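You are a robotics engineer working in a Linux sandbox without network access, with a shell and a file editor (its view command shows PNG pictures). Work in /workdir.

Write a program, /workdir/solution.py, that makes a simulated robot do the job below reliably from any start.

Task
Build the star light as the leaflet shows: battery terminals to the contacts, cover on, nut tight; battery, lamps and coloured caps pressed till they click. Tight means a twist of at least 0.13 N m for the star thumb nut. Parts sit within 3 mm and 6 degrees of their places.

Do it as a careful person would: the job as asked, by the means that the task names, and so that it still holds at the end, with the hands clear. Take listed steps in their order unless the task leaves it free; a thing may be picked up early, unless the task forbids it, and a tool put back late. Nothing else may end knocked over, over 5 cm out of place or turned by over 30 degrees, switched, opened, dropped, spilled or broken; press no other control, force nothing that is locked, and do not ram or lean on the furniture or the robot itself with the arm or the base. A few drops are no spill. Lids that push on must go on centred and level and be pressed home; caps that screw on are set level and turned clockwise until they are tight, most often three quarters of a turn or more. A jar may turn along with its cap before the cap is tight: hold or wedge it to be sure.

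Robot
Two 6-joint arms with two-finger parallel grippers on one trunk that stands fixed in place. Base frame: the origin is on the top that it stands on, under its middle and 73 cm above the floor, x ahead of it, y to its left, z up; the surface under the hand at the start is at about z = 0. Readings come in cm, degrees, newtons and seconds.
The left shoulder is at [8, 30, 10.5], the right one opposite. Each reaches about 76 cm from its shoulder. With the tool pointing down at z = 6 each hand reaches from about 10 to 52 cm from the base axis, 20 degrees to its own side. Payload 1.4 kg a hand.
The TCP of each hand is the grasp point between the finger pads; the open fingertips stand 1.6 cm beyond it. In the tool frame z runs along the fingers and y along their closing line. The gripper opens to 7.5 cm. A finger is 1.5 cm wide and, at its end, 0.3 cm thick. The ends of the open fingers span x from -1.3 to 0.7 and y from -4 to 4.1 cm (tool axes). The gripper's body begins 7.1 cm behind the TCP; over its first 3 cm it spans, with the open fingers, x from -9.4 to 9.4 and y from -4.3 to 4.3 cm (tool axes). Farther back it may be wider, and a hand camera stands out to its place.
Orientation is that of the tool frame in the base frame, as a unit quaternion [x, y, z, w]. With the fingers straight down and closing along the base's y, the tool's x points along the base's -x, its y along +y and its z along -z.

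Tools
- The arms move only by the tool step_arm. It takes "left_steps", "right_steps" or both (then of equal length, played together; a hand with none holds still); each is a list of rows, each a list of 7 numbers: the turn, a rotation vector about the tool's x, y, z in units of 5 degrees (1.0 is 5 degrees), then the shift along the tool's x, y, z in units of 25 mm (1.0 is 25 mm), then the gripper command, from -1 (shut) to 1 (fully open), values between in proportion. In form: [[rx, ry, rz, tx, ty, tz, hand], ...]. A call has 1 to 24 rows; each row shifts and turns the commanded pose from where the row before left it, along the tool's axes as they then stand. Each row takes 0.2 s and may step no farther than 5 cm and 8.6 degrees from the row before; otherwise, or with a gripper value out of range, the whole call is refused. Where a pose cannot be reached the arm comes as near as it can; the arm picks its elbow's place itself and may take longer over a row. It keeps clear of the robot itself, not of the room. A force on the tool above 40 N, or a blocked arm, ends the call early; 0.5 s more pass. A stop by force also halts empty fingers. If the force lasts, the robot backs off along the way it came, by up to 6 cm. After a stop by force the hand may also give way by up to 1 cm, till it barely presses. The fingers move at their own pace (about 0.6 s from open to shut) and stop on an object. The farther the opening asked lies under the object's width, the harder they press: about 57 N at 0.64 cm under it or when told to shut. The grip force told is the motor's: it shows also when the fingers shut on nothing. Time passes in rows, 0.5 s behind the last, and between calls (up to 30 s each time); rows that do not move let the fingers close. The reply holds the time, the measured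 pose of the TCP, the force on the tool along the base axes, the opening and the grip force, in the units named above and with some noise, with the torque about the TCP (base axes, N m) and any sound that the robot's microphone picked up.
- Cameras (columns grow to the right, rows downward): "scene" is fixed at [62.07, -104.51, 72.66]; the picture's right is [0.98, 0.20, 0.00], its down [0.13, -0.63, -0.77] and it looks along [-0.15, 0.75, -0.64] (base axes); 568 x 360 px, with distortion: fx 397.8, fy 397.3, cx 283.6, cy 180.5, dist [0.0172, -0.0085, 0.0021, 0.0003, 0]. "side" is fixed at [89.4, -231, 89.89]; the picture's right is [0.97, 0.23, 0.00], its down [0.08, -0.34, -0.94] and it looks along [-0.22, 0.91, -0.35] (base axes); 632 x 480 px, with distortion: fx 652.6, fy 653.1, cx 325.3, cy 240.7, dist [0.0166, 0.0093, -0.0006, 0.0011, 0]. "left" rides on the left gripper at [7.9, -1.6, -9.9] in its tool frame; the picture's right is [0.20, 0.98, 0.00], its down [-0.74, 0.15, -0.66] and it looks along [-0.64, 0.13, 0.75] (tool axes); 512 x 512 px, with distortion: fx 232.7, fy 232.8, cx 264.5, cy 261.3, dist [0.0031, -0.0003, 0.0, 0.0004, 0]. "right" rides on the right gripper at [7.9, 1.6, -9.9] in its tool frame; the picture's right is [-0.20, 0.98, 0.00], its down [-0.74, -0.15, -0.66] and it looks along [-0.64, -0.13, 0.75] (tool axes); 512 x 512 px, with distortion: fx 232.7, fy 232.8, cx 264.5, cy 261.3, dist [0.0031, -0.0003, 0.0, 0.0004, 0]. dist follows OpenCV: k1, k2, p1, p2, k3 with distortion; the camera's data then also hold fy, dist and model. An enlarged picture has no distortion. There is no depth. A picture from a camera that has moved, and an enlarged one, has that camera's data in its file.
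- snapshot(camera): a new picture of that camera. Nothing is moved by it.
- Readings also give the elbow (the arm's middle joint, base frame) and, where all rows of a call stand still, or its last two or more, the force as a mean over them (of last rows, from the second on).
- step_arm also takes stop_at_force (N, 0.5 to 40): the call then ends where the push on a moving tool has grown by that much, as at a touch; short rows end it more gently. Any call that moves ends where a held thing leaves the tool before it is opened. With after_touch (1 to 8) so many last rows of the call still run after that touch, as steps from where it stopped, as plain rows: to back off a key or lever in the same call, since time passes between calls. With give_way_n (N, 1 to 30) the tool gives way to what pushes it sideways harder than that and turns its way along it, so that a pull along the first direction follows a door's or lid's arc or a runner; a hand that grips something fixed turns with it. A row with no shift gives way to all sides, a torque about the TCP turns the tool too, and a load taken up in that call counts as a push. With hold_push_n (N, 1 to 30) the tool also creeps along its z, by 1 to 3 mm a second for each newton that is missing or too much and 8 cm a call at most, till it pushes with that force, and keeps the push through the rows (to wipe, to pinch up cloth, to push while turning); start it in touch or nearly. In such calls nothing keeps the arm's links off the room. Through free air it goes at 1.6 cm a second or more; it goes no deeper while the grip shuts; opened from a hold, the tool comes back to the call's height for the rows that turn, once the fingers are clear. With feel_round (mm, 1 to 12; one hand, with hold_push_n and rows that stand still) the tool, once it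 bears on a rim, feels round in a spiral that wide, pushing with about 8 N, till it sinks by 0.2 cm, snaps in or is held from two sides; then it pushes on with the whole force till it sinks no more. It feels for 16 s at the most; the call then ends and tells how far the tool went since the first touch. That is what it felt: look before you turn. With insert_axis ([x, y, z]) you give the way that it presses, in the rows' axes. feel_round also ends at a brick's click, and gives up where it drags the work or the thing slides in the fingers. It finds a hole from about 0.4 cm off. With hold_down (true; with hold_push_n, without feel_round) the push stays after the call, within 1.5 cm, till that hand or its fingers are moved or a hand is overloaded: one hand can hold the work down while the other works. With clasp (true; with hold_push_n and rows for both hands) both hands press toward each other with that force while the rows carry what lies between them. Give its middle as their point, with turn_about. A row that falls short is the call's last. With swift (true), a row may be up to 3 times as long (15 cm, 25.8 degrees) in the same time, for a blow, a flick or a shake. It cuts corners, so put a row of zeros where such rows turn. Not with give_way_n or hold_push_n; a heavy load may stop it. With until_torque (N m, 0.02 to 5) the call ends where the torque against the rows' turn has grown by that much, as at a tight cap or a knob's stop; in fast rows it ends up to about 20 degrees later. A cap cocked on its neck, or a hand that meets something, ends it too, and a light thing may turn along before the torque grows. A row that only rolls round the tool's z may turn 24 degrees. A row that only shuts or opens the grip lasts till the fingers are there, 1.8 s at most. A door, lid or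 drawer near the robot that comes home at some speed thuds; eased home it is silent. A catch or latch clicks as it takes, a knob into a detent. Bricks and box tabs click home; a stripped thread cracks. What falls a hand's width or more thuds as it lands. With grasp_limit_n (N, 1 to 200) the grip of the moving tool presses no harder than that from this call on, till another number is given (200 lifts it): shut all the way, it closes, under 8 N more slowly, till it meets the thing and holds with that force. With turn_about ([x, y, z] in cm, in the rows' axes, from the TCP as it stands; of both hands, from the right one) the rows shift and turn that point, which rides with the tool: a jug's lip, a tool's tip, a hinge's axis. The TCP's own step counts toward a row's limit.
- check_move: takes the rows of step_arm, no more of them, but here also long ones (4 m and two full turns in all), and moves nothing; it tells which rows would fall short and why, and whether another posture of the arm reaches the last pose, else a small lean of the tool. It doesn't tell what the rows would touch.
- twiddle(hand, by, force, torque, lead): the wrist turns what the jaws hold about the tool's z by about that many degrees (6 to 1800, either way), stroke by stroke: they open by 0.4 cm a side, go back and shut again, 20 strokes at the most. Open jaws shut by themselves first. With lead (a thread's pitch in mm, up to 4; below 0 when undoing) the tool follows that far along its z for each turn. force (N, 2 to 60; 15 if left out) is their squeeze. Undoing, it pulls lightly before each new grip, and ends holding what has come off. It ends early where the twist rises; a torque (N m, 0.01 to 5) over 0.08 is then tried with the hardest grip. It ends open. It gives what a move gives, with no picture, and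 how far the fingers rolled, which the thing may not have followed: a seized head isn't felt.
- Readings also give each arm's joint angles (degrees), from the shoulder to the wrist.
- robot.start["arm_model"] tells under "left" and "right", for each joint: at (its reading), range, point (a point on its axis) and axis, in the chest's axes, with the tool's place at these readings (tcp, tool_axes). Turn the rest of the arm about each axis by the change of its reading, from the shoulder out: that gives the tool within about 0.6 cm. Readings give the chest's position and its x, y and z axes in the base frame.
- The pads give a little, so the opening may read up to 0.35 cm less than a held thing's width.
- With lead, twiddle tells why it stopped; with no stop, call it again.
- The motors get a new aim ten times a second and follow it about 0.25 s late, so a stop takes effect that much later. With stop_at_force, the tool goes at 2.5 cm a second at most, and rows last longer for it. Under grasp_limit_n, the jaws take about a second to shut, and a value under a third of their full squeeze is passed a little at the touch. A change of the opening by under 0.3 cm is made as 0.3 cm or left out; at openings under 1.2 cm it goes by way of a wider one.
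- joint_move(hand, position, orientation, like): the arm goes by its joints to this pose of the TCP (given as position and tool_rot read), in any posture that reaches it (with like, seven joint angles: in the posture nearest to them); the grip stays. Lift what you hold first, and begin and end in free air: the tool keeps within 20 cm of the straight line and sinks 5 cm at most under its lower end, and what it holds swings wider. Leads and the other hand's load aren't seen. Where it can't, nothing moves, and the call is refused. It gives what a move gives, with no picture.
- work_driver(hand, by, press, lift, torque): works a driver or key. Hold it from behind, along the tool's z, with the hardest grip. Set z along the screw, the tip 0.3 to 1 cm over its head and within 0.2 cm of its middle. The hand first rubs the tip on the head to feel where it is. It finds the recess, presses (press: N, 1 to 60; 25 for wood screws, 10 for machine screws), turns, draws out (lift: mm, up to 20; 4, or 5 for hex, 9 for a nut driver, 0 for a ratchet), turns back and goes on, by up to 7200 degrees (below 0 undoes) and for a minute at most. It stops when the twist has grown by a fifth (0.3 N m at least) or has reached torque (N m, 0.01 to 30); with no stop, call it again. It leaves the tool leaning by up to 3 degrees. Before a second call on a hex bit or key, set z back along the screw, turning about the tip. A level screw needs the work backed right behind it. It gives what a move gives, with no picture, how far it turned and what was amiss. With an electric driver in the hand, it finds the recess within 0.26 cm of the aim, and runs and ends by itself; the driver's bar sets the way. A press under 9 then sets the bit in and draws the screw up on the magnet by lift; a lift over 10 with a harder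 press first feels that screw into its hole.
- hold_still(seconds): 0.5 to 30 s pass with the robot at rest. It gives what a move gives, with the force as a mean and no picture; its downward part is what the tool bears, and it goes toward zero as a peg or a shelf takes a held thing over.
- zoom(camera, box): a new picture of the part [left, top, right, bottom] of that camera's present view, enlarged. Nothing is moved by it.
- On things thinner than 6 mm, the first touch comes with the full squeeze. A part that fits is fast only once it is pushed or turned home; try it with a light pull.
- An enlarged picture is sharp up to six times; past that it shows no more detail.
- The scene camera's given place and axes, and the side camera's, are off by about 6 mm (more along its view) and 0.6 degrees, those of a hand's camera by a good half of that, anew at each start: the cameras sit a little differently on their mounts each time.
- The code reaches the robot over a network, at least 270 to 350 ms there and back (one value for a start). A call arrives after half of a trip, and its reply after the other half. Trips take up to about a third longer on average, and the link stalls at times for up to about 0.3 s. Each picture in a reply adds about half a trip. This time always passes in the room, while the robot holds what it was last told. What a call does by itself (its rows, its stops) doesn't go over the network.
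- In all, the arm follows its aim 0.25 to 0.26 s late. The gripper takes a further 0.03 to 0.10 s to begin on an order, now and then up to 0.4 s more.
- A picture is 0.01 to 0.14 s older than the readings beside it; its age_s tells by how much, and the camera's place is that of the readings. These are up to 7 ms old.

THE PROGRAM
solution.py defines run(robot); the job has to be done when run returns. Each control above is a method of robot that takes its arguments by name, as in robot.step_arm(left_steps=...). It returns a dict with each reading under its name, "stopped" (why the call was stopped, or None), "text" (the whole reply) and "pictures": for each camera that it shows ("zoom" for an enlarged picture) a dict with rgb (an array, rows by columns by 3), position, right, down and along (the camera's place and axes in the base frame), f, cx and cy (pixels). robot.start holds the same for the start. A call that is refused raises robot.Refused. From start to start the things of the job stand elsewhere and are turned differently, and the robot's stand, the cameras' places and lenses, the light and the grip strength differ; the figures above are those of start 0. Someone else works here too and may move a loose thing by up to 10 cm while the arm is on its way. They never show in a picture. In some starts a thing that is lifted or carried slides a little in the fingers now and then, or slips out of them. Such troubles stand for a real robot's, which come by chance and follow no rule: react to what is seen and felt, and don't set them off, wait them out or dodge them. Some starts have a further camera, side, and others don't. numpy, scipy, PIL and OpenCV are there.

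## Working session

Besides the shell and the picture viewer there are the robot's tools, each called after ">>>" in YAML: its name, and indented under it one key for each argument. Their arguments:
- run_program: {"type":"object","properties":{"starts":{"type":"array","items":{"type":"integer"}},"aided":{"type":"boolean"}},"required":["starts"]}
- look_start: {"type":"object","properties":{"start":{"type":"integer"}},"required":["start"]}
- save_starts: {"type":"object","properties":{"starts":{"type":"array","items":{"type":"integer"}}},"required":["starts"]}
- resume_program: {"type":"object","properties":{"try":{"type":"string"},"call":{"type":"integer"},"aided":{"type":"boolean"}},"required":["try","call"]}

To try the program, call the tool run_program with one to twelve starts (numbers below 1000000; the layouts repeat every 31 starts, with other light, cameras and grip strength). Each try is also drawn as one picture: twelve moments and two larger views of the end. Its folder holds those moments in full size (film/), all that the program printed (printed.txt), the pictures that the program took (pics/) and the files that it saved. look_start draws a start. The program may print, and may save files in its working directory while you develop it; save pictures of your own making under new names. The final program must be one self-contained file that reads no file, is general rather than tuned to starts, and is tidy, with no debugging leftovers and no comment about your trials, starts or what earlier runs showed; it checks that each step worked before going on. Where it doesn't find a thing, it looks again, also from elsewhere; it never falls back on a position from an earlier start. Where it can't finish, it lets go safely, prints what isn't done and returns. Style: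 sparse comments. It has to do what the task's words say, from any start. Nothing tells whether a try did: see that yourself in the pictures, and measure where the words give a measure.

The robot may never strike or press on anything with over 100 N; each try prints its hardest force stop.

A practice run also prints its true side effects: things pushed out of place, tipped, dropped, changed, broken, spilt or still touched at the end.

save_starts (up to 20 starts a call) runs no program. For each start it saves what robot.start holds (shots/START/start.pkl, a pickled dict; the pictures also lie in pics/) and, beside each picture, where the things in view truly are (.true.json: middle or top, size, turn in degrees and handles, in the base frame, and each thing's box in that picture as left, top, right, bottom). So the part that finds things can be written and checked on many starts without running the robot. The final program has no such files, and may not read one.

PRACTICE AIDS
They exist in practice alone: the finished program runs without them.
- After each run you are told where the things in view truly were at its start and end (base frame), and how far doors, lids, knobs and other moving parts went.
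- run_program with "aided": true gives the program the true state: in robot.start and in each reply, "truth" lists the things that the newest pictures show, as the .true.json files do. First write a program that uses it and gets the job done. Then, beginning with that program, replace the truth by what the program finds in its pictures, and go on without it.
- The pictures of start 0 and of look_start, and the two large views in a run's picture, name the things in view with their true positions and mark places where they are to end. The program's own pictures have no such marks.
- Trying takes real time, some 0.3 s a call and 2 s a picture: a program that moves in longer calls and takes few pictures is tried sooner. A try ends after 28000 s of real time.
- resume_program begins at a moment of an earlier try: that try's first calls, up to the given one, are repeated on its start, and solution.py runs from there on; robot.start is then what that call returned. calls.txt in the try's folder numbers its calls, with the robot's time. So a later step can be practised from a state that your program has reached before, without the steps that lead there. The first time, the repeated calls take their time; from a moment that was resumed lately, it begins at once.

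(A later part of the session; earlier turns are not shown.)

```bash
cd /workdir && cat src/f_parts.py src/g_bench.py
```

```text
# ------------------------------------------------------------------- parts

# A way to lie: the part's turn, the turnings-over it then needs, and the lean from which it still falls to lie so.
Rest = namedtuple("Rest", "axis angle turns lean", defaults=(0, 0))


class Kind:
    """A sort of part: shape, main colours, ways to lie, the force to hold it with and points to pinch it at."""

    def __init__(self, name, solids, colours, rests, squeeze, spine=(0 * Z,), is_round=True):
        self.name, self.shape, self.colours, self.is_round = name, Body(solids), colours, is_round
        self.rests, self.squeeze, self.spine = [Rest(*rest) for rest in rests], squeeze, np.array(spine)
        self.spins = pose(rot(Z, np.arange(0, 360, 10))) if is_round else np.eye(4)[None]
        self.skin = np.vstack([skin(solid.points, 0.5) for solid in solids])
        self.radius = norm(self.shape.points).max()
        self.grips, self.widths, self.grip_costs = np.zeros((0, 4, 4)), np.zeros(0), np.zeros(0)

    def add_grips(self, closings, depths, heights=(None,), cost=0.0):
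        """Tool poses, in the part's frame, that close along a direction.

        The pads meet it `depth` beyond the TCP, at a height on its z or else where it is widest.
        """
        for closing, (i, height), (j, depth) in itertools.product(closings, enumerate(heights), enumerate(depths)):
            extent = self.shape.points @ closing
            touched = [self.shape.points[np.abs(extent - end) < 0.02].mean(0) for end in (extent.min(), extent.max())]
            middle = np.mean(touched, 0) if height is None else height * Z
            angles = np.r_[0:360:15, 130, 140, 220, 230] if cost == 0 else np.r_[0:360:15]
            angles = angles[:1] if self.is_round and abs(closing[2]) > 0.99 else angles
            frame = swing(Y, closing) if closing[1] > -0.99 else rot(Z, 180)
            self.grips = np.vstack([self.grips, pose(frame @ rot(Y, angles), middle) @ shift(z=-depth)])
            self.widths = np.r_[self.widths, np.full(len(angles), np.ptp(extent))]
            self.grip_costs = np.r_[self.grip_costs, np.full(len(angles), cost + 0.4 * i + 0.8 * j)]
        return self

    def add_places(self, points, tip, hover, entry, inside):
        """Its places on the star and the point of it that leads.

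        Then heights over a place: to line up at, where it may first meet a rim, and under which it has gone in.
        """
        self.places, self.tip = [shift(*point) for point in points], np.array(tip, float)
        self.hover, self.entry, self.inside = hover, entry, inside
        return self

    def lying(self, R, xy, ground):
        """The pose in which the part, turned so, comes to bear on the ground."""
        points = self.skin @ R.T + (*xy, 0)
        return pose(R, (*xy, (lookup(ground, points) - points[:, 2]).max()))

    def yaws(self, rest, step):
        return [0] if self.is_round and rest.angle % 180 == 0 else range(0, 360, step)

    def layings(self, xy, ground, step):
        """Ways to lay it down, the best first: a cost, the pose to let go in and the pose it comes to rest in."""
        ways = [(12 * rest.turns + (3 + abs(lean) / 15) * (lean != 0), rest, lean)
                for rest in self.rests for lean in {0, rest.lean / 2, -rest.lean / 2, rest.lean, -rest.lean}]
        for cost, rest, lean in sorted(ways, key=lambda way: way[0]):
            for yaw in self.yaws(rest._replace(angle=rest.angle + lean), step):
                yield cost, *(self.lying(rot(Z, yaw) @ rot(rest.axis, rest.angle + a), xy, ground) for a in (lean, 0))

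    def tools(self, P, grips):
        """Tool poses for some grips on the part at the pose P: a row for each, a round part spun about its axis."""
        level = np.arctan2(P[2, 1], P[2, 0]) / DEG if self.is_round and abs(P[2, 2]) < 0.97 else 0.0
        return P @ pose(rot(Z, level)) @ self.spins @ grips[:, None]

    def faces(self, closing):
        """For closing directions in the part's frame, the nearest ones along which pads lie flat on it."""
        if self.is_round:
            return np.stack([unit(closing * (1, 1, 0)), np.where(closing < 0, -1, 1) * Z], -2)
        return np.where(closing < 0, -1, 1)[..., None] * np.eye(3)

    def width(self, closing):
        return np.ptp(closing @ self.shape.points.T, axis=-1)

    def settled(self, in_hand, width):
        """The part's pose in the tool's frame once the fingers have closed to this width and turned it to suit."""
        faces = self.faces(in_hand[1, :3])
        face = faces[np.argmin(np.abs(self.width(faces) - 0.1 - width) + angle_between(faces, in_hand[1, :3]) / 60)]
        if abs(self.width(face) - 0.1 - width) > 0.25:
            return in_hand
        return pose(swing(in_hand[:3, :3] @ face, Y) @ in_hand[:3, :3], in_hand[:3, 3])


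def askew(directions, axes, angle):
    return [rot(axis, sign * angle) @ d for d in directions for axis in axes for sign in (1, -1)]


LAMP = (Kind("lamp", lamp_solids(), [COLLAR, CREAM], [(Y, 90), (Y, 0, 0.5)], 32,
             np.outer((0, 0.6, -0.6, 1.1, -1.1), Z))
        .add_grips([Y], [1.15, 1.35], [0.1]).add_grips([Z, -Z], [1.1, 1.3], cost=4)
        .add_grips(askew([Y], [X], 15), [1.15], [0], 4)
        .add_places([(*polar(SOCKET_RING, a), SOCKET_TOP + 0.51) for a in SOCKETS.values()], -1.4 * Z, 2.2, 1.1, 0.7))
NUT = (Kind("nut", nut_solids(), [BRASS, (245, 230, 125), (140, 100, 30)], [(Y, 0, 0, 40), (Y, 90, 1)], 25)
       .add_grips([Y], [1.15, 1.4]).add_grips([Z, -Z], [0.8], cost=3)
       .add_places([(STUD_X, 0, FLOOR + 3.0)], -0.7 * Z, 2.1, 1.0, 0.7))
BATTERY = (Kind("battery", battery_solids(), [NAVY, (100, 145, 190)],
                [(X, 0, 0, 44), (X, 90, 1, 20), (X, -90, 1, 20), (Y, 90, 1.2), (X, 180, 2)], 35,
                np.outer((0, -1, 1.4), X), False)
           .add_grips([Y, -Y], [1.75, 1.9], [0]).add_grips([X, -X, Z, -Z], [1.2], cost=2)
           .add_places([(-0.93, 0, FLOOR + 0.86)], -0.8 * Z, 1.7, 0.6, 0.33))
COVER = (Kind("cover", cover_solids(), [TEAL],
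              [(X, 0, 0, 50), (X, 90, 1), (X, -90, 1), (Y, 90, 1), (Y, -90, 1), (X, 180, 2)], 25,
              np.outer((0, -2, 2), X), False)
         .add_grips([Y, -Y], [1.3, 1.8]).add_grips([Z, -Z], [0.5], cost=2)
         .add_places([(0, 0, FLOOR + 1.15)], (STUD_X, 0, 1), 3.7, 1.1, 0.45))
CAPS = {name: Kind(f"{name} cap", cap_solids(colour), [colour], [(Y, 90, 0, 30), (Y, 0), (Y, 180, 1), (Y, 147, 9)], 20,
                   np.outer((-0.4, 0.7, -1.2, -1.9), Z))
        .add_grips([Y], [0.5, 1.1], [0.1, -0.7, -1.4]).add_grips([Z, -Z], [-0.4], cost=5)
        .add_grips(askew([Y], [X], 15), [0.7], [-0.4], 4)
        .add_places([(*polar(SOCKET_RING, SOCKETS[name]), FLOOR + 2.26)], -2.2 * Z, 3.8, 1.3, 0.8)
        for name, colour in CAP_COLOURS.items()}


class Part:
    def __init__(self, kind):
        self.kind, self.body, self.in_hand, self.last_seen = kind, None, None, None
        self.place, self.fitted, self.searched = None, False, False
        self.failures, self.tries, self.times_laid, self.times_moved, self.bad_grips = 0, 0, 0, 0, []

    def put(self, T):
        flip = rot(X, 180 * (self.kind is NUT and T[2, 2] < 0))
        self.body, self.last_seen, self.searched = self.kind.shape.at(T @ pose(flip)), T[:3, 3], False


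def terrain(ground, xy, radius):
    """The usual height under a disc, and the way downhill if there is a step in it."""
    a = np.arange(40) * 2.4
    around = radius * np.sqrt(np.arange(40) / 39)[:, None] * np.c_[np.cos(a), np.sin(a)]
    heights = lookup(ground, xy + around)
    downhill = unit(np.r_[(heights.mean() - heights) @ around, 0]) if np.ptp(heights) > 0.3 else None
    return float(np.median(heights)), downhill


def is_level(ground, kind, T):
    return terrain(ground, T[:2, 3], kind.radius)[1] is None


def markings(body, view, others):
    """For a part's inner rim and hole, as far as they face the camera: share of the outline, and how clear they are."""
    places, normals, contrast, origin = outline(body, view, others, 3)
    for marked in (origin[:, 0] == k for k in (1, 2)):
        if marked.sum() > 3:
            response = edge_response(view, view.project(places[marked]), normals[marked], contrast[marked], 3, 1)
            yield marked.mean(), nearest_edges(response, 3)[1].mean()


def rated(fit, kind, views, others):
    """Gives a fit its merit. Only their markings tell which way round a cap or the cover lies."""
    body = kind.shape.at(fit.T)
    agreement = np.mean([likeness(body, view, others)[1] for view in views] or 0)
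    support = crispness(body, views[0], others) ** 2 if kind is LAMP and views else fit.support
    fit.kind, fit.merit = kind, (support * agreement) ** 0.5
    for share, clear in markings(body, views[0], others) if views and kind in (COVER, *CAPS.values()) else ():
        fit.merit += 0.25 * (clear - 0.55) if kind is COVER else share * max(clear - 0.2, 0)
    return fit


def refit(kind, T, views, others, ground, reaches=(12, 6, 4, 3), spread=0.5, turn=12.0, scale=22, height=0.04):
    """Fits a part that lies on the ground near the pose T."""
    views = [crop for view in views if (crop := view.crop(T[:3, 3], 2 * kind.radius + 5, scale))]
    height, lean = (height, 0.7) if is_level(ground, kind, T) else (0.2, min(turn, 10.0))
    fit = Fit(kind.shape.at(T), views, others, [spread, spread, height, lean, lean, turn],
              reaches=reaches, slack=0.06, step=4, shaded=kind is LAMP)
    return rated(fit, kind, views, others)


def identify(kind, view, point, others, ground):
    """The best of all ways in which a part may lie where the view shows its middle, or that of its main colour."""
    scale, pixel, fits = 31 / kind.radius ** 0.8, view.project(point), []
    level, downhill = terrain(ground, point[:2], kind.radius + 0.3)
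    leans = [np.eye(3)] if downhill is None else rot(np.cross(Z, downhill), np.array([0, 20, 48]))
    spots = [0 * Z] + {LAMP: [0.9 * Z], BATTERY: [0.9 * X]}.get(kind, [])
    for rest, lean, spot in itertools.product(kind.rests, leans, spots):
        for yaw in kind.yaws(rest, 30):
            R = lean @ rot(Z, yaw) @ rot(rest.axis, rest.angle)
            low, seen = level - (kind.skin @ R[2]).min(), R @ spot
            T = kind.lying(R, (view.onto(pixel, low + seen[2])[0] - seen)[:2], ground)
            beside_wall = T[2, 3] > low + 1.5
            T[:3, 3] = view.onto(pixel, (low if beside_wall else min(T[2, 3], low + 0.5)) + seen[2])[0] - seen
            fits.append(refit(kind, T, [view], others, ground, (20, 10, 5, 3), 0.25 * kind.radius + 0.2, 15, scale))
    fits.sort(key=lambda fit: -fit.merit)
    return max((refit(kind, fit.T, [view], others, ground, (10, 5, 4, 3), 0.2, 6, 1.5 * scale) for fit in fits[:6]),
               key=lambda fit: fit.merit)


def between_fingers(kind, start, view, others):
    """Fits a held part near the pose `start`; a big slip is believed only where it shows clearly."""
    pads = view.hand[0].T @ pose(rot(Y, -36), PADS)

    def fitted(T, reaches, sigma, scale):
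        crop = view.crop(T[:3, 3], 2 * kind.radius + 4, scale / kind.radius ** 0.7)
        fit = Fit(kind.shape.at(T), [crop], others, sigma, pads, reaches, step=4, shaded=kind is LAMP)
        return rated(fit, kind, [crop], others)

    firm = np.array([0.25, 0.06, 0.04 * kind.radius ** 0.5, 0.6, 1, 0.6])
    fit = fitted(start, (20, 10, 6, 4, 3), firm, 50)
    log('in hand', kind.name, round(fit.merit, 2), round(fit.support, 2), fit.move, 'at', (inv(view.hand[0].T) @ fit.T)[:3, 3])  #DBG
    if fit.merit < 0.6 and kind is not LAMP:
        turns = [pads @ pose(rot(axis, angle)) @ inv(pads) @ start for axis in (X, Y, Z) for angle in (-25, 25)]
        slipped = max((fitted(T, (24, 12, 6, 4, 3), [0.5, 0.1, 0.3, 7, 15, 7], 35) for T in [start] + turns),
                      key=lambda fit: fit.merit)
        slipped = fitted(slipped.T, (6, 4, 3), 2 * firm, 50)
        log('   or', round(slipped.merit, 2), round(slipped.support, 2), untwist(inv(pads) @ slipped.T @ inv(start) @ pads))  #DBG
        fit = slipped if slipped.merit > max(fit.merit + 0.17, 0.45) else fit
    if kind in CAPS.values():
        over = fitted(fit.T @ pose(rot(X, 180), -0.8 * Z), (16, 8, 4, 3), [0.5, 0.1, 0.5, 7, 10, 7], 35)
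        log('   over', round(over.merit, 2))  #DBG
        fit = over if over.merit > max(fit.merit + 0.04, 0.6) else fit
    return fit


def candidates(view, kinds, others, ground):
    """Patches of the parts' colours that nothing known accounts for: kind and place, likeliest first."""
    coarse = grid(*(np.arange(1.5, n, 4) for n in view.size[::-1])).T[:, ::-1]
    expected = cast([KEEP_OUT] + others + view.hand, view.T[:3, 3], view.rays(coarse))[1]

    def where(*colours):
        mask = np.any([(expected == colour).all(1) for colour in colours], 0).reshape(-1, (view.size[0] + 2) // 4)
        return cv2.resize(mask.astype(np.uint8), tuple(view.size), interpolation=cv2.INTER_NEAREST)

    def grown(mask):
        return cv2.dilate(mask, np.ones((7, 7))).astype(bool)

    smooth = cv2.GaussianBlur(view.rgb, (0, 0), 1)
    tones, table, found = tone(smooth), where(MAT, WOOD, WHITE, GREY, SLATE) & ~grown(where(GOLD)), []
    as_ground = np.min([misfit(tones, colour, 0.7, 1.2) for colour in (MAT, WOOD, (165, 135, 85), BLACK, WHITE)], 0)
    for kind in kinds:
        off = np.min([misfit(tones, colour, 0.85, 1.3) for colour in kind.colours], 0)
        if kind is LAMP:
            palest = smooth.min(-1)
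            pale = cv2.morphologyEx(palest, cv2.MORPH_TOPHAT, np.ones((31, 31)))
            beside_dark = cv2.erode(smooth[..., 0], np.ones((21, 21))) < 175
            mask = (pale > 25) & (palest > 140) & (off < 0.04) & beside_dark & ~grown(where(WHITE, GREY))
            yellow = (smooth[..., 0] + smooth[..., 1]) / 2 - smooth[..., 2]
            on_star = where(WHITE, GREY).astype(bool)
            if on_star.any():
                mask |= on_star & (yellow > np.median(yellow[on_star]) + 16) & (off < 0.04)
            off = 0.1 - pale / 1000
        else:
            mask = off < np.minimum(as_ground, 0.08)
        mask = cv2.morphologyEx(mask.astype(np.uint8) & table, cv2.MORPH_OPEN, np.ones((3, 3)))
        count, labels, stats, middles = cv2.connectedComponentsWithStats(mask)
        for k in range(1, count):
            point = view.onto(middles[k], BOARD_TOP + kind.radius / 2)[0]
            size = np.log(stats[k, cv2.CC_STAT_AREA] / view.scale(point) ** 2 / (1.3 * kind.radius ** 2))
            longest = stats[k, 2:4].max() / view.scale(point)
            if size > -1.8 and longest < 4 * kind.radius and view.scale(point) > 3.5 and lookup(ground, point) < 5:
                found.append((abs(size) + 30 * off[labels == k].mean() + 3 * (kind is LAMP), kind, point))
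    return [entry[1:] for entry in sorted(found, key=lambda entry: entry[0])]
# --------------------------------------------------------- moving and looking

def wrist_turns(azimuth, tilts, sides, rolls):
    """Tool orientations as the wrist makes them: tilted outwards, sideways, and rolled."""
    tilt, side, roll = grid(tilts, sides, rolls)
    return rot(Z, azimuth) @ rot(Y, 180 - tilt) @ rot(X, side) @ rot(Z, roll)


def effort(q, other):
    return (np.abs(q - other) * (1.5, 1.5, 1, 1, 1, 0.8)).max(-1)


class Bench:
    """The working arm and what it knows of the table."""

    def __init__(self, robot):
        self.robot, self.arm = robot, Arm(robot, "right")
        self.parts = [Part(kind) for kind in (BATTERY, COVER, NUT, *[LAMP] * 5, *CAPS.values())]
        self.star, self.star_lost, self.ground = STAR, False, np.zeros(CELLS, np.float32)
        self.sag, self.empty_spots, self.trail, self.perches = 0.0, [], [], []
        self.held = self.calibration = self.lookouts = self.stand = None

    def bodies(self, without=None):
        return [part.body for part in self.parts if part.body and part is not without and part is not self.held]

    def scenery(self, without=None):
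        return [self.star, BOARD, self.stand] + self.bodies(without)

    def space(self, without=None):
        return Space(self.ground, self.bodies(without))

    def azimuth(self, point):
        return heading(point - apply(inv(self.arm.kit), self.arm.base))

    def clear(self, q, space, margin):
        """Which of these postures keep the margin, with the load, from all that stands about."""
        arm, good = self.arm, self.arm.leeway(q) > -2.5
        T, gap = arm.tool(q[good]), max(arm.opening, arm.width)
        free = (np.minimum(*space.hand_rooms(T, gap, 0, margin)) > margin) & arm.admits(q[good], gap)
        free &= space.link_room(arm.links(q[good])) > 0
        if self.held:
            free &= space.room(apply(T @ self.held.in_hand, self.held.kind.skin), margin) > margin
        good[good] = free
        return good

    def route(self, start, goal):
        """Up, across and down, as low as is safe."""
        space, up, down = self.space(), self.arm.raised(start, 18), self.arm.raised(goal, 18)

        def across(a, b):
            return np.linspace(a, b, int(effort(a, b) / 1.5) + 2)

        for margin in (1.5, 0.6):
            first = [int(self.clear(path, space, margin).argmax()) for path in (up, down)]
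            for extra in (0, 3, 6, 10, 16, 24, 36):
                a, b = up[:first[0] + extra + 1], down[:first[1] + extra + 1]
                if self.clear(middle := across(a[-1], b[-1]), space, margin).all():
                    return np.vstack([a, middle, b[::-1]])
            for via in self.perches[np.argsort(effort(self.perches, up[-1]) + effort(self.perches, down[-1]))[:40]]:
                if self.clear(middle := np.vstack([across(up[-1], via), across(via, down[-1])]), space, margin).all():
                    return np.vstack([up, middle, down[::-1]])
        return None

    def travel(self, T):
        """Takes a free way to a pose; out of a corner it first goes back along the way it came."""
        arm, back = self.arm, np.array([self.arm.q, *self.trail[::-1]])
        for n in sorted({0, min(1, len(self.trail)), len(self.trail) // 2, len(self.trail)}):
            if (path := self.route(arm.tool(back[n]), T)) is not None:
                self.trail = []
                if stopped := arm.follow(np.vstack([back[1:n], path])):
                    raise Trouble(f"stopped on the way: {stopped}")
                self.trail = path
                return
        raise Trouble("no free way")

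    def viewpoints(self, target, distances, steep=50):
        """Free postures from which the hand's camera has the target above the fingers."""
        arm = self.arm
        R = wrist_turns(self.azimuth(target), range(0, 61, 15), range(-48, 49, 16), range(-105, 106, 30))
        ray = arm.mount[:3, :3] @ unit((0, -0.35, 1))
        R = R[(R @ ray)[:, 2] < -np.sin(steep * DEG)]
        q = arm.joints(np.vstack([pose(R, target - R @ (arm.mount[:3, 3] + d * ray)) for d in distances]))
        q = q[arm.leeway(q) > 3]
        return q[self.clear(q, self.space(), 3.0)]

    def in_sight(self, q, points):
        """For each posture and point, the pixels to a cm at which the camera sees it, or 0."""
        local = apply(inv(self.arm.tool(q) @ self.arm.mount), points)
        u, v = (local[..., k] / np.maximum(local[..., 2], 1e-3) for k in (0, 1))
        free = (np.abs(u) < 0.95) & (v > -1) & (v < -0.15) & (local[..., 2] > 5)
        return free * self.robot.start["pictures"][self.arm.side]["f"] / np.maximum(norm(local), 1)

    def park_other_arm(self):
        """Its fingers may start against something light, which a quick lift would fling away."""
        arm = Arm(self.robot, "left")
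        arm.follow(arm.raised(arm.T, 4.5), 0.25)
        lifted = arm.raised(arm.T, 6.5)
        arm.follow(np.vstack([lifted, np.linspace(lifted[-1], (40, 0, 80, 70, 90, 0), 30)]))

    def first_sight_of_kit(self):
        """The kit's rough pose, from a fixed camera or else from the hand's."""
        arm, fixed = self.arm, [name for name in ("scene", "side") if name in self.robot.start["pictures"]]
        T, support = find_kit(View(self.robot.start["pictures"]["scene"]))
        if support > 0.45:
            return T
        arm.follow(arm.raised(arm.T, 11))
        for q in ((-65, -10, 85, 75, 90, 0), (-20, -10, 70, 80, 50, 100), (15, 0, 65, 80, 50, 100)):
            arm.follow(np.linspace(arm.q, q, 30))
            for name in fixed + [arm.side]:
                T, support = find_kit(View(self.robot.snapshot(camera=name)["pictures"][name]))
                if support > 0.45:
                    return T
        raise Trouble("the star was not found")

    def lay_ground(self):
        self.ground[:], self.stand = 0, STAND.at(inv(self.arm.kit))
        for body in (self.star, BOARD, KEEP_OUT, self.stand):
            stamp(self.ground, body)

    def calibrate(self):
        arm = self.arm
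        self.calibration = Calibration(arm, self.first_sight_of_kit())
        self.lay_ground()
        choices = self.perches = self.viewpoints(FLOOR * Z, (27, 34), steep=48)
        taken = []
        for _ in range(min(12, len(choices))):
            novelty = np.min([norm(choices - q) for q in taken], 0) if taken else 0
            q = choices[np.argmax(novelty - 0.6 * effort(choices, arm.q))]
            self.travel(arm.tool(q))
            taken.append(q)
            self.calibration.add(arm.snapshot())
            if len(self.calibration.sights) >= 6:
                return self.lay_ground()
        raise Trouble("the star was not seen well enough")
```

```bash
cd /workdir && cat src/h_plan.py src/i_find.py src/j_handle.py
```

```text
# ---------------------------------------------------------------- planning

# Room left beside the part and round the fingers, and what a tight fit costs.
CLEARANCES = ((1.6, 0.6, 0.0), (1.0, 0.4, 1.0), (0.7, 0.2, 3.0), (0.45, 0.0, 7.0))
STAGES = [(-19, -5), (19, -5), (-22, -10), (22, -10), (0, -12), (-25, -3), (26, -3), (-22, 3), (23, 3), (-28, -9),
          (-16, -2), (16, -2), (0, -22), (-8, -21), (8, -21), (16, -21)]


def from_above(T):
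    return (T[..., 2, 2] < -0.4) & (np.abs(T[..., 2, 1]) < 0.66)


Grip = namedtuple("Grip", "cost T opening width direct")


class Choice:
    """For each row of tool poses: the best of them, its cost and the opening it allows.

    `dislike` gives an added cost for postures.
    """

    def __init__(self, arm, space, T, widths, wanted=True, dislike=None):
        cost, extra = np.full(T.shape[:2], np.inf), np.zeros(T.shape[:2])
        at = np.argwhere(from_above(T) & np.reshape(wanted, (-1, 1)))
        q = arm.joints(T[tuple(at.T)])
        leeway = arm.leeway(q)
        at, q, leeway = (a[leeway > 1.5] for a in (at, q, leeway))
        at, q, leeway = (a[space.link_room(arm.links(q)) > 0] for a in (at, q, leeway))
        poses = T[tuple(at.T)]
        base = 6 * np.abs(poses[:, 2, 1]) + 1.5 * (1 + poses[:, 2, 2]) + (np.maximum(18 - leeway, 0) / 9) ** 2
        base += dislike(q) if dislike else effort(q, arm.q) / 300
        for opening, margin, price in CLEARANCES[::-1]:
            body_room, finger_room = space.hand_rooms(poses, widths[at[:, 0]], opening, margin)
            free = (body_room > 0.1) & (finger_room > 0.1) & (widths[at[:, 0]] + opening < FULL_OPEN + 0.3)
            free[free] = arm.admits(q[free], widths[at[free, 0]] + opening)
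            at, q, poses, base = at[free], q[free], poses[free], base[free]
            cost[tuple(at.T)], extra[tuple(at.T)] = base + price + 3 * np.maximum(0.9 - body_room[free], 0), opening
        best = np.arange(len(T)), cost.argmin(1)
        self.cost, self.T, self.widths = cost[best], T[best], widths
        self.opening = np.minimum(widths + extra[best], FULL_OPEN)

    def best(self, more=0.0):
        k = np.argmin(cost := self.cost + more)
        return k, Grip(cost[k], self.T[k], self.opening[k], self.widths[k], False)


def odd_grip(arm, space, kind, P, azimuth, dislike):
    """The best of many less tidy grips, for a part that is hard to get at: askew, or with the very fingertips."""
    R = wrist_turns(azimuth, range(-12, 66, 3), range(-48, 49, 8), range(-112, 113, 7))
    R = R[from_above(R)]
    closing = R[:, :, 1] @ P[:3, :3]
    extent, askance = closing @ kind.shape.points.T, angle_between(kind.faces(closing), closing[:, None]).min(1)
    half_height, best = np.ptp(kind.shape.points @ P[2, :3]) / 2, Grip(np.inf, None, 0, 0, False)
    for (i, rise), (j, point) in itertools.product(enumerate((-0.3, 0, 0.17, 0.33)), enumerate(kind.spine)):
        across = (extent.max(1) + extent.min(1)) / 2 - closing @ point
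        tips = apply(P, point) + rise * half_height * Z + across[:, None] * R[:, :, 1]
        price = 8 + askance / 5 + i * (i + 1) / 1.5 + (5 * norm(point) if kind is LAMP else 0.4 * j)
        T = pose(R, tips - R @ TIPS)[:, None]
        choice = Choice(arm, space, T, np.ptp(extent, axis=1), price < best.cost, dislike)
        best = min(best, choice.best(price)[1], key=lambda grip: grip.cost)
    return best
# ----------------------------------------------------------- finding parts

SPOTS = np.c_[grid(np.arange(-52, 55, 3), np.arange(-33, 24, 3)).T, np.ones(36 * 19)]
SURE = 0.36


class Finder(Bench):
    """Keeps track of where the loose parts lie."""

    def loose(self):
        return [part for part in self.parts if part.body and part.place is None and part is not self.held]

    def missing(self):
        return [part for part in self.parts if not part.body and part is not self.held]

    def close_up(self, kind, point):
        return self.arm.zoom(point, 2 * kind.radius + 5)

    def confirm(self, part):
        """Takes a close look at a part where it was last seen; forgets it if it is gone.

        From a flat angle the look can't follow a big move, but shows how wrong the arm is about the table's height.
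        """
        kind, others, T = part.kind, self.scenery(part), part.body.T
        view = self.close_up(kind, part.body.p)
        flat, scale = view.steepness(part.body.p) < 0.6, 40 / kind.radius ** 0.8
        stayed = refit(kind, T, [view], others, self.ground, (16, 8, 4, 3), 0.2, 2.5, scale, 0.25 if flat else 0.04)
        moved = stayed if stayed.merit > 0.75 else identify(kind, view, part.body.p, others, self.ground)
        fit, part.body = moved if moved.merit > max(stayed.merit + 0.08, SURE - 0.04) else stayed, None
        log('confirm', kind.name, round(stayed.merit, 2), round(moved.merit, 2), untwist(inv(T) @ fit.T), fit.T[:3, 3], fit.T[2, :3]); dump(view, 'confirm', [kind.shape.at(fit.T)], others, start=T, kind=kind.name)  #DBG
        jumped = norm(fit.T[:3, 3] - T[:3, 3]) > 1.2 or angle_between(fit.T[:3, 2], T[:3, 2]) > 25
        if fit.merit < 0.22 or flat and jumped and fit is not stayed:
            return False
        seen = refit(kind, fit.T, [view], others, self.ground, (6, 4, 3), 0.1, 2, 1.4 * scale).T
        self.sag = seen[2, 3] - T[2, 3] if flat and fit is stayed else 0.0
        part.put(shift(z=-self.sag) @ seen)
        return True

    def examine(self, view, focus=None):
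        """Checks the known parts against a picture, and looks closely at what may be a missing or moved one."""
        seen = []
        for part in self.loose():
            others = self.scenery(part)
            near = view.scale(part.body.p) > 5.5 and view.steepness(part.body.p) > 0.4
            if near and likeness(part.body, view, others)[0] > 0.75:
                fit = refit(part.kind, part.body.T, [view], others, self.ground, (10, 5, 3), 0.3, 8, 14)
                if fit.merit > SURE - 0.06 and norm(fit.T[:3, 3] - part.body.p) < 0.7 or self.confirm(part):
                    seen.append(part)
        found, tried = candidates(view, {part.kind for part in self.parts}, self.scenery(), self.ground), []
        for kind, point in found:
            wanted = any(part.kind is kind for part in self.missing()) or focus is not None and norm(point - focus) < 9
            known = any(norm((point - part.body.p)[:2]) < part.kind.radius for part in self.parts if part.body)
            if not wanted or known or view.steepness(point) < 0.4 or any(norm(point - other) < 1 for other in tried):
                continue
            if identify(kind, view, point, self.scenery(), self.ground).merit < 0.2:
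                continue
            tried.append(point)
            close = self.close_up(kind, point)
            fit = max((identify(rival, close, place, self.scenery(), self.ground) for rival, place in found
                       if norm(place - point) < 2.5), key=lambda fit: fit.merit)
            unseen = [part for part in self.missing() + self.loose() if part.kind is fit.kind and part not in seen]
            log('cand', kind.name, point, fit.kind.name, round(fit.merit, 2), len(unseen))  #DBG
            doubt = 0.025 * sum(norm((point - spot)[:2]) < 1.5 for spot in self.empty_spots)
            if unseen and fit.merit > SURE + doubt + 0.05 * (fit.kind is not LAMP):
                part = min(unseen, key=lambda part: norm(part.body.p - point) if part.body else 0)
                if not part.body or fit.merit > 0.55:
                    part.put(fit.T)
                    seen.append(part)
                    dump(close, 'found', [part.body], self.scenery(part))  #DBG

    def survey(self, enough, looks=16):
        """Looks round, from ever new places, until `enough` holds."""
        arm, times = self.arm, np.zeros(len(SPOTS))
        if self.lookouts is None:
            targets = [np.array([x, y, 1]) for x in (-34, -22, 0, 22, 36) for y in (-16, -4, 8, 16)]
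            self.lookouts = np.vstack([self.viewpoints(target, (22, 27, 33), 42) for target in targets])
        choices = self.lookouts[::len(self.lookouts) // 1500 + 1]
        sight = np.clip((self.in_sight(choices, SPOTS) - 5) / 2, 0, 1)
        steep = unit(apply(arm.tool(choices), arm.mount[:3, 3])[:, None] - SPOTS)[..., 2]
        sight *= np.clip((steep - 0.45) / 0.35, 0, 1)
        for _ in range(looks):
            if enough():
                return
            worth = sum(self.whereabouts(part) for part in self.missing()) * 0.25 ** times
            k = np.argmax(sight @ worth / (150 + effort(choices, arm.q)))
            self.travel(arm.tool(choices[k]))
            view = arm.snapshot()
            if self.star is STAR:
                self.calibration.add(view, self.bodies())
            log('survey', choices[k], [p.kind.name for p in self.missing()])  #DBG
            self.examine(view)
            times += sight[k]
            sight[effort(choices, choices[k]) < 20] = 0

    @staticmethod
    def whereabouts(part):
        """How likely a missing part is to lie at each spot: first of all near where it was last seen."""
        off_mat = norm(np.maximum(np.abs(SPOTS[:, :2] - (0, 1)) - (34, 16), 0))
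        weight = np.where(np.abs(SPOTS[:, 0]) > 15, 1, 0.15) / (1 + (off_mat / 8) ** 3)
        if part.last_seen is not None:
            weight = 0.4 * part.searched * weight + 1 / (1 + (norm((SPOTS - part.last_seen)[:, :2]) / 9) ** 4)
        return weight / weight.sum()
# ---------------------------------------------------------- handling parts

# The step by which a part is held short of its place, the opening of fingers that hold nothing, a shove's length.
SHORT, EMPTY, SHOVE = shift(z=0.3), 0.7, 5


class Handler(Finder):
    """Takes parts up, turns them over and sets them down."""

    def final_grips(self, kind):
        """The grips in which a part can be fitted."""
        down = kind.grips[:, 2, 2]
        return (kind.grip_costs < 1.9) & (down < (-0.999 if kind in (BATTERY, COVER, NUT) else -0.5))

    def free_places(self, kind):
        return [place for place in kind.places if not any(part.place is place for part in self.parts)]

    def goal(self, place):
        """A pose just short of a place: the fingers have to be free that far."""
        return SHORT @ self.star.T @ place

    def grips_at(self, kind, P, space, wanted=True, dislike=None):
        return Choice(self.arm, space, kind.tools(P, kind.grips), kind.widths, wanted, dislike)

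    def cost_to_fit(self, kind, space):
        return np.min([self.grips_at(kind, self.goal(place), space, self.final_grips(kind)).cost
                       for place in self.free_places(kind)], 0)

    def stages(self, part, space):
        """Free places to set a part down on, the roomiest first."""
        spots = np.array(STAGES, float)
        level = lookup(self.ground, spots)
        room = [sum(space.room(np.r_[spot, z][None], radius) > -0.2 for radius in (2.6, 3.6, 5, 7))
                for spot, z in zip(spots, level)]
        way = norm(spots - part.last_seen[:2])
        order = np.argsort(way / 20 + np.arange(len(spots)) / 10 + (level < 0.5) - room)
        return [spots[k] for k in order if room[k] >= 2]

    def onward(self, kind, P, space, direct):
        """What it costs to fit a part that has been laid down at the pose P."""
        return min((self.grips_at(kind, P, space, np.isfinite(direct)).cost + kind.grip_costs + direct).min(), 15)

    def plan(self, part, space, chosen=None):
        """The best grip on a part; one that was chosen before is not given up lightly."""
        arm, kind, P = self.arm, part.kind, part.body.T

        def dislike(q):
            failed = sum(4 * (effort(q, bad) < 22) for bad in part.bad_grips)
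            if chosen is None:
                return failed + effort(q, arm.q) / 100
            return failed + np.minimum(effort(q, arm.joints(chosen, True)) / 5, 4)

        here, direct = self.grips_at(kind, P, space, True, dislike), self.cost_to_fit(kind, space)
        bare, detour, regrip = Space(self.ground, []), np.full(len(direct), np.inf), np.inf
        for price, release, laid in kind.layings(STAGES[-1], self.ground, 90):
            price += 6 + 3 * part.times_laid
            if price > (here.cost + kind.grip_costs + np.minimum(direct, detour)).min():
                break
            price += self.onward(kind, laid, bare, direct)
            there = self.grips_at(kind, SHORT @ release, bare, np.isfinite(here.cost))
            to_lay = np.where(from_above(kind.tools(release, kind.grips)).any(1), np.minimum(there.cost, 10) / 2, 30)
            detour, regrip = np.minimum(detour, price + to_lay), min(regrip, price)
        k, grip = here.best(kind.grip_costs + np.minimum(direct, detour))
        if grip.cost > regrip + 10 and not here.cost.min() < 6:
            odd = odd_grip(arm, space, kind, P, self.azimuth(P[:3, 3]), dislike)
            if odd.cost + regrip < grip.cost:
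                return odd._replace(cost=odd.cost + regrip)
        return grip._replace(direct=direct[k] <= detour[k])

    def above(self, T, height):
        return self.arm.tool(self.arm.raised(T, height, self.arm.way_up(T))[-1])

    def lower(self, T, point, heights=(2.2, 1.1, 0.5), within=0.07):
        """Comes down on a pose in steps, each of which corrects what the soft joints left."""
        arm, up = self.arm, self.arm.way_up(T)
        for height in heights:
            if arm.aim(self.above(T, height), point, stop_at_force=15):
                return False
            log('  lower', height, arm.miss(T, point), untwist(inv(T) @ arm.T)[3:], arm.reading('ft_force'))  #DBG
        for _ in range(3):
            if norm(np.cross(arm.miss(T, point), up)) < within:
                break
            arm.aim(self.above(T, heights[-1]), point, stop_at_force=15)
            log('  lower+', arm.miss(T, point), untwist(inv(T) @ arm.T)[3:])  #DBG
        return True

    def lift(self, height):
        T = self.arm.T
        return self.arm.follow(self.arm.raised(T, height, self.arm.way_up(T)), 2)

    def pick(self, part, grip):
        """Looks at a part again from just above it and takes it up; tells whether it can be fitted in that grip."""
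        arm, kind, change = self.arm, part.kind, np.full(6, np.inf)
        try:
            for _ in range(5):
                arm.opening = min(grip.opening + 1.5, FULL_OPEN)
                if norm(change[:3]) > 1.5 or norm(change[3:]) > 15:
                    self.travel(self.above(grip.T, max(6.8 - grip.T[2, 3] - 1.6 * grip.T[2, 2], 4)))
                if norm(change[:3]) < 2 and norm(change[3:]) < 45:
                    break
                before, grip = grip, self.reconsider(part, grip)
                change = untwist(inv(before.T) @ grip.T)
                log('plan', kind.name, round(grip.cost, 1), 'open', round(grip.opening, 2), 'width', round(grip.width, 2), grip.direct, 'tool z', grip.T[:3, 2], 'y', grip.T[:3, 1], change)  #DBG
            else:
                raise Trouble(f"no settled grip on the {kind.name}")
            self.grasp(part, grip, shift(z=self.sag), kind.squeeze, deep=kind is LAMP and not grip.direct)
        except Trouble:
            part.bad_grips.append(arm.joints(grip.T, True))
            raise
        part.body, part.bad_grips = None, []
        self.lift(4)
        return grip.direct

    def reconsider(self, part, grip):
        """The grip to take after a new look at the part and its neighbours."""
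        last = part.body.p
        self.examine(self.arm.snapshot(), last)
        if not part.body or not self.confirm(part):
            raise Trouble(f"the {part.kind.name} has moved")
        if np.isfinite((new := self.plan(part, self.space(part), grip.T)).cost):
            return new
        if norm(part.body.p - last) > 0.5:
            raise Trouble(f"no grip on the {part.kind.name}")
        return grip._replace(T=shift(*(part.body.p - last)) @ grip.T)

    def grasp(self, part, grip, error, squeeze, deep=False):
        """Comes down round a part from just above it and closes the fingers; `error` is what the last look showed.

        For a deep grip the fingertips feel for the ground, close in, and feel for it again.
        """
        arm, kind, T, P = self.arm, part.kind, error @ grip.T, error @ part.body.T
        arm.opening = grip.opening
        for _ in range(3 if self.lower(T, PADS) else 0):
            if arm.aim(T, PADS, stop_at_force=12) or arm.miss(T, PADS)[2] < 0.12:
                break
        log('  at grip', arm.miss(T, PADS), untwist(inv(T) @ arm.T)[3:], arm.reading('ft_force'))  #DBG
        if arm.miss(T, PADS)[2] > 0.4:
            raise Trouble(f"the fingers did not get down to the {kind.name}")
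        if deep:
            arm.push(3)
            log('  deep', arm.miss(T, PADS), arm.reading('ft_force'))  #DBG
            if grip.opening > grip.width + 0.8:
                arm.set_opening(grip.width + 0.4)
                arm.push(3)
                log('  deep', arm.miss(T, PADS), arm.reading('ft_force'))  #DBG
            P = shift(z=on_fingers(arm.T, BLADE, grip.width)[:, 2].min() - 0.15 - apply(P, kind.skin)[:, 2].min()) @ P
        arm.set_opening(0, grasp_limit_n=squeeze)
        part.in_hand = kind.settled(inv(arm.T) @ P, arm.width)
        part.in_hand[1, 3] = (inv(T) @ P)[1, 3]
        log('  closed', arm.width, round(grip.width, 2), arm.reading('grasp_force'), arm.miss(T, PADS))  #DBG
        if arm.width < EMPTY and part.place is None:
            self.empty_spots.append(part.body.p)
            part.body = None
        if not 1.0 < arm.width < grip.width + 0.5:
            raise Trouble(f"the {kind.name} was not gripped")
        self.held, part.tries = part, 0

    def draw_nearer(self, part):
        """Lays the side of a finger on a far-off part and pulls it nearer; tells whether there was a way to."""
        arm, azimuth = self.arm, self.azimuth(part.body.p)
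        outwards, arm.opening = rot(Z, azimuth) @ X, 0
        R = wrist_turns(azimuth, (67, 70, 73, 76), (0, -10, 10), (90, -90))

        def touches():
            axis, points = part.body.T[:3, 2] * (1, 1, 0), part.body.points @ part.body.T[:3, :3].T
            away = unit(axis * (axis @ outwards)) if abs(axis @ outwards) > 0.6 else outwards
            top = points[points[:, 2] > points[:, 2].max() - 0.1]
            end = part.body.p + (top @ away).max() * away + (top[:, 2].max() + 0.8) * Z
            return np.vstack([pose(R, end + beyond * outwards - R @ TIPS) for beyond in (1.8, 1.2, 0.6, 0)]), away

        q = arm.joints(touches()[0])
        if not (free := self.clear(q, self.space(part), 0.6) & (arm.leeway(q) > 2)).any():
            return False
        self.travel(shift(z=3) @ touches()[0][free.argmax()])
        if self.confirm(part):
            T, away = touches()
            T = shift(z=self.sag) @ T[free.argmax()]
            for height in (1.5, 0):
                arm.aim(shift(z=height) @ T, TIPS, stop_at_force=15)
                log('  over', arm.miss(T, TIPS), arm.reading('ft_force'), arm.q, free.argmax())  #DBG
            arm.push(3)
            log('  touch', arm.miss(T, TIPS), arm.reading('ft_force'), arm.q)  #DBG
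            arm.push(3, 10, -4.8 * away)
            log('  drawn', arm.miss(T, TIPS), arm.reading('ft_force'), arm.q)  #DBG
            arm.go(shift(z=4) @ arm.T)
            part.body = None
        return True

    def best_shove(self, part):
        """Where the shut fingertips start behind a part, and which way they push it, to leave it easy to grip."""
        arm, space, points = self.arm, self.space(part), apply(part.body.T, part.kind.skin)
        R = wrist_turns(self.azimuth(part.body.p), range(-12, 49, 12), range(-40, 41, 10), range(-105, 106, 15))
        least, best, with_part = np.inf, None, self.space()
        for way in rot(Z, np.arange(0, 360, 15)) @ X:
            start = np.r_[points[(points @ way).argmin(), :2], points[:, 2].min() + 0.45] - way
            T = pose(R, start - R @ TIPS)
            for step in range(SHOVE + 1):
                q = arm.joints(shift(*step * way) @ T)
                T = T[self.clear(q, space if step else with_part, 0.1) & (arm.leeway(q) > 4)]
            if len(T):
                flat = np.abs(T[:, :3, 1] @ way) - T[:, 2, 2] / 2
                there = self.grips_at(part.kind, shift(*(SHOVE - 1) * way) @ part.body.T, space)
                if (cost := min((there.cost + part.kind.grip_costs).min(), 30) - 10 * flat.max()) < least:
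                    least, best = cost, (T[flat.argmax()], way)
        log('shove', part.kind.name, round(least, 1), best and (best[1], best[0][:3, 2], best[0][:3, 1]))  #DBG
        return best

    def shove(self, part):
        """Pushes a part out of a spot where the fingers can't get round it; tells whether there was a way to."""
        arm = self.arm
        arm.set_opening(0)
        if not (best := self.best_shove(part)):
            return False
        self.travel(self.above(best[0], 5))
        if self.confirm(part) and (best := self.best_shove(part)):
            T, way = shift(z=self.sag) @ best[0], best[1]
            self.travel(self.above(T, 4))
            part.body, part.bad_grips = None, []
            if self.lower(T, TIPS, (2.2, 1, 0), 0.2):
                arm.go(shift(*SHOVE * way) @ T, 0.5, stop_at_force=12)
                log('  shoved', arm.miss(T, TIPS), arm.reading('ft_force'))  #DBG
            self.lift(5)
        return True

    def check_grip(self):
        if self.arm.width < EMPTY:
            raise Trouble(f"the {self.held.kind.name} slipped out")

    def look_in_hand(self):
        self.check_grip()
        part = self.held
        view = self.close_up(part.kind, apply(self.arm.T, part.in_hand[:3, 3]))
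        tool = view.hand[0].T
        fit = between_fingers(part.kind, tool @ part.in_hand, view, self.scenery())
        dump(view, 'hand', [part.kind.shape.at(fit.T)], self.scenery(), start=tool @ part.in_hand, kind=part.kind.name)  #DBG
        if fit.support > 0.22:
            part.in_hand = inv(tool) @ fit.T

    def holding_at(self, P, space, dislike=None):
        """The best way to hold the held part at the pose P."""
        T = self.held.kind.tools(P, inv(self.held.in_hand)[None])
        return Choice(self.arm, space, T, np.array([self.arm.width]), True, dislike).best()[1]

    def set_down(self):
        """Lays the held part where the next grip on it is a good one."""
        self.check_grip()
        arm, part, space = self.arm, self.held, self.space()
        kind, direct, least, best = part.kind, self.cost_to_fit(part.kind, space), np.inf, None
        for rank, spot in enumerate(self.stages(part, space)[:6]):
            as_held = [kind.lying(rot(Z, yaw) @ rot(X, 180) @ part.in_hand[:3, :3], spot, self.ground)
                       for yaw in range(0, 360, 40)]
            anyhow = ((45 + 10 * drop, shift(z=drop) @ P, P) for drop in (0, 0.6) for P in as_held)
            for price, release, P in itertools.chain(kind.layings(spot, self.ground, 20), anyhow):
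                if price >= least:
                    break
                grip = self.holding_at(SHORT @ release, space)
                cost = price + rank / 2 + grip.cost
                if cost < least and (cost := cost + self.onward(kind, P, space, direct)) < least:
                    least, best = cost, (grip, P)
            if least < 7 + 3 * rank:
                break
        if not best:
            raise Trouble(f"no place to set the {kind.name} down")
        grip, P = best
        log('set down', kind.name, round(least, 1), P[:3, 3], P[2, :3], grip.T[:3, 2], (grip.T @ part.in_hand)[2, :3])  #DBG
        T = inv(SHORT) @ grip.T
        self.travel(self.above(T, 2.5))
        self.lower(T, part.in_hand[:3, 3], (1.0,), 0.5)
        arm.aim(T, part.in_hand[:3, 3], stop_at_force=8)
        self.check_grip()
        part.put(P)
        part.times_laid += 1
        self.let_go(grip.opening)

    def let_go(self, opening):
        self.arm.set_opening(min(opening, FULL_OPEN))
        self.held = None
        self.lift(4.5)
```

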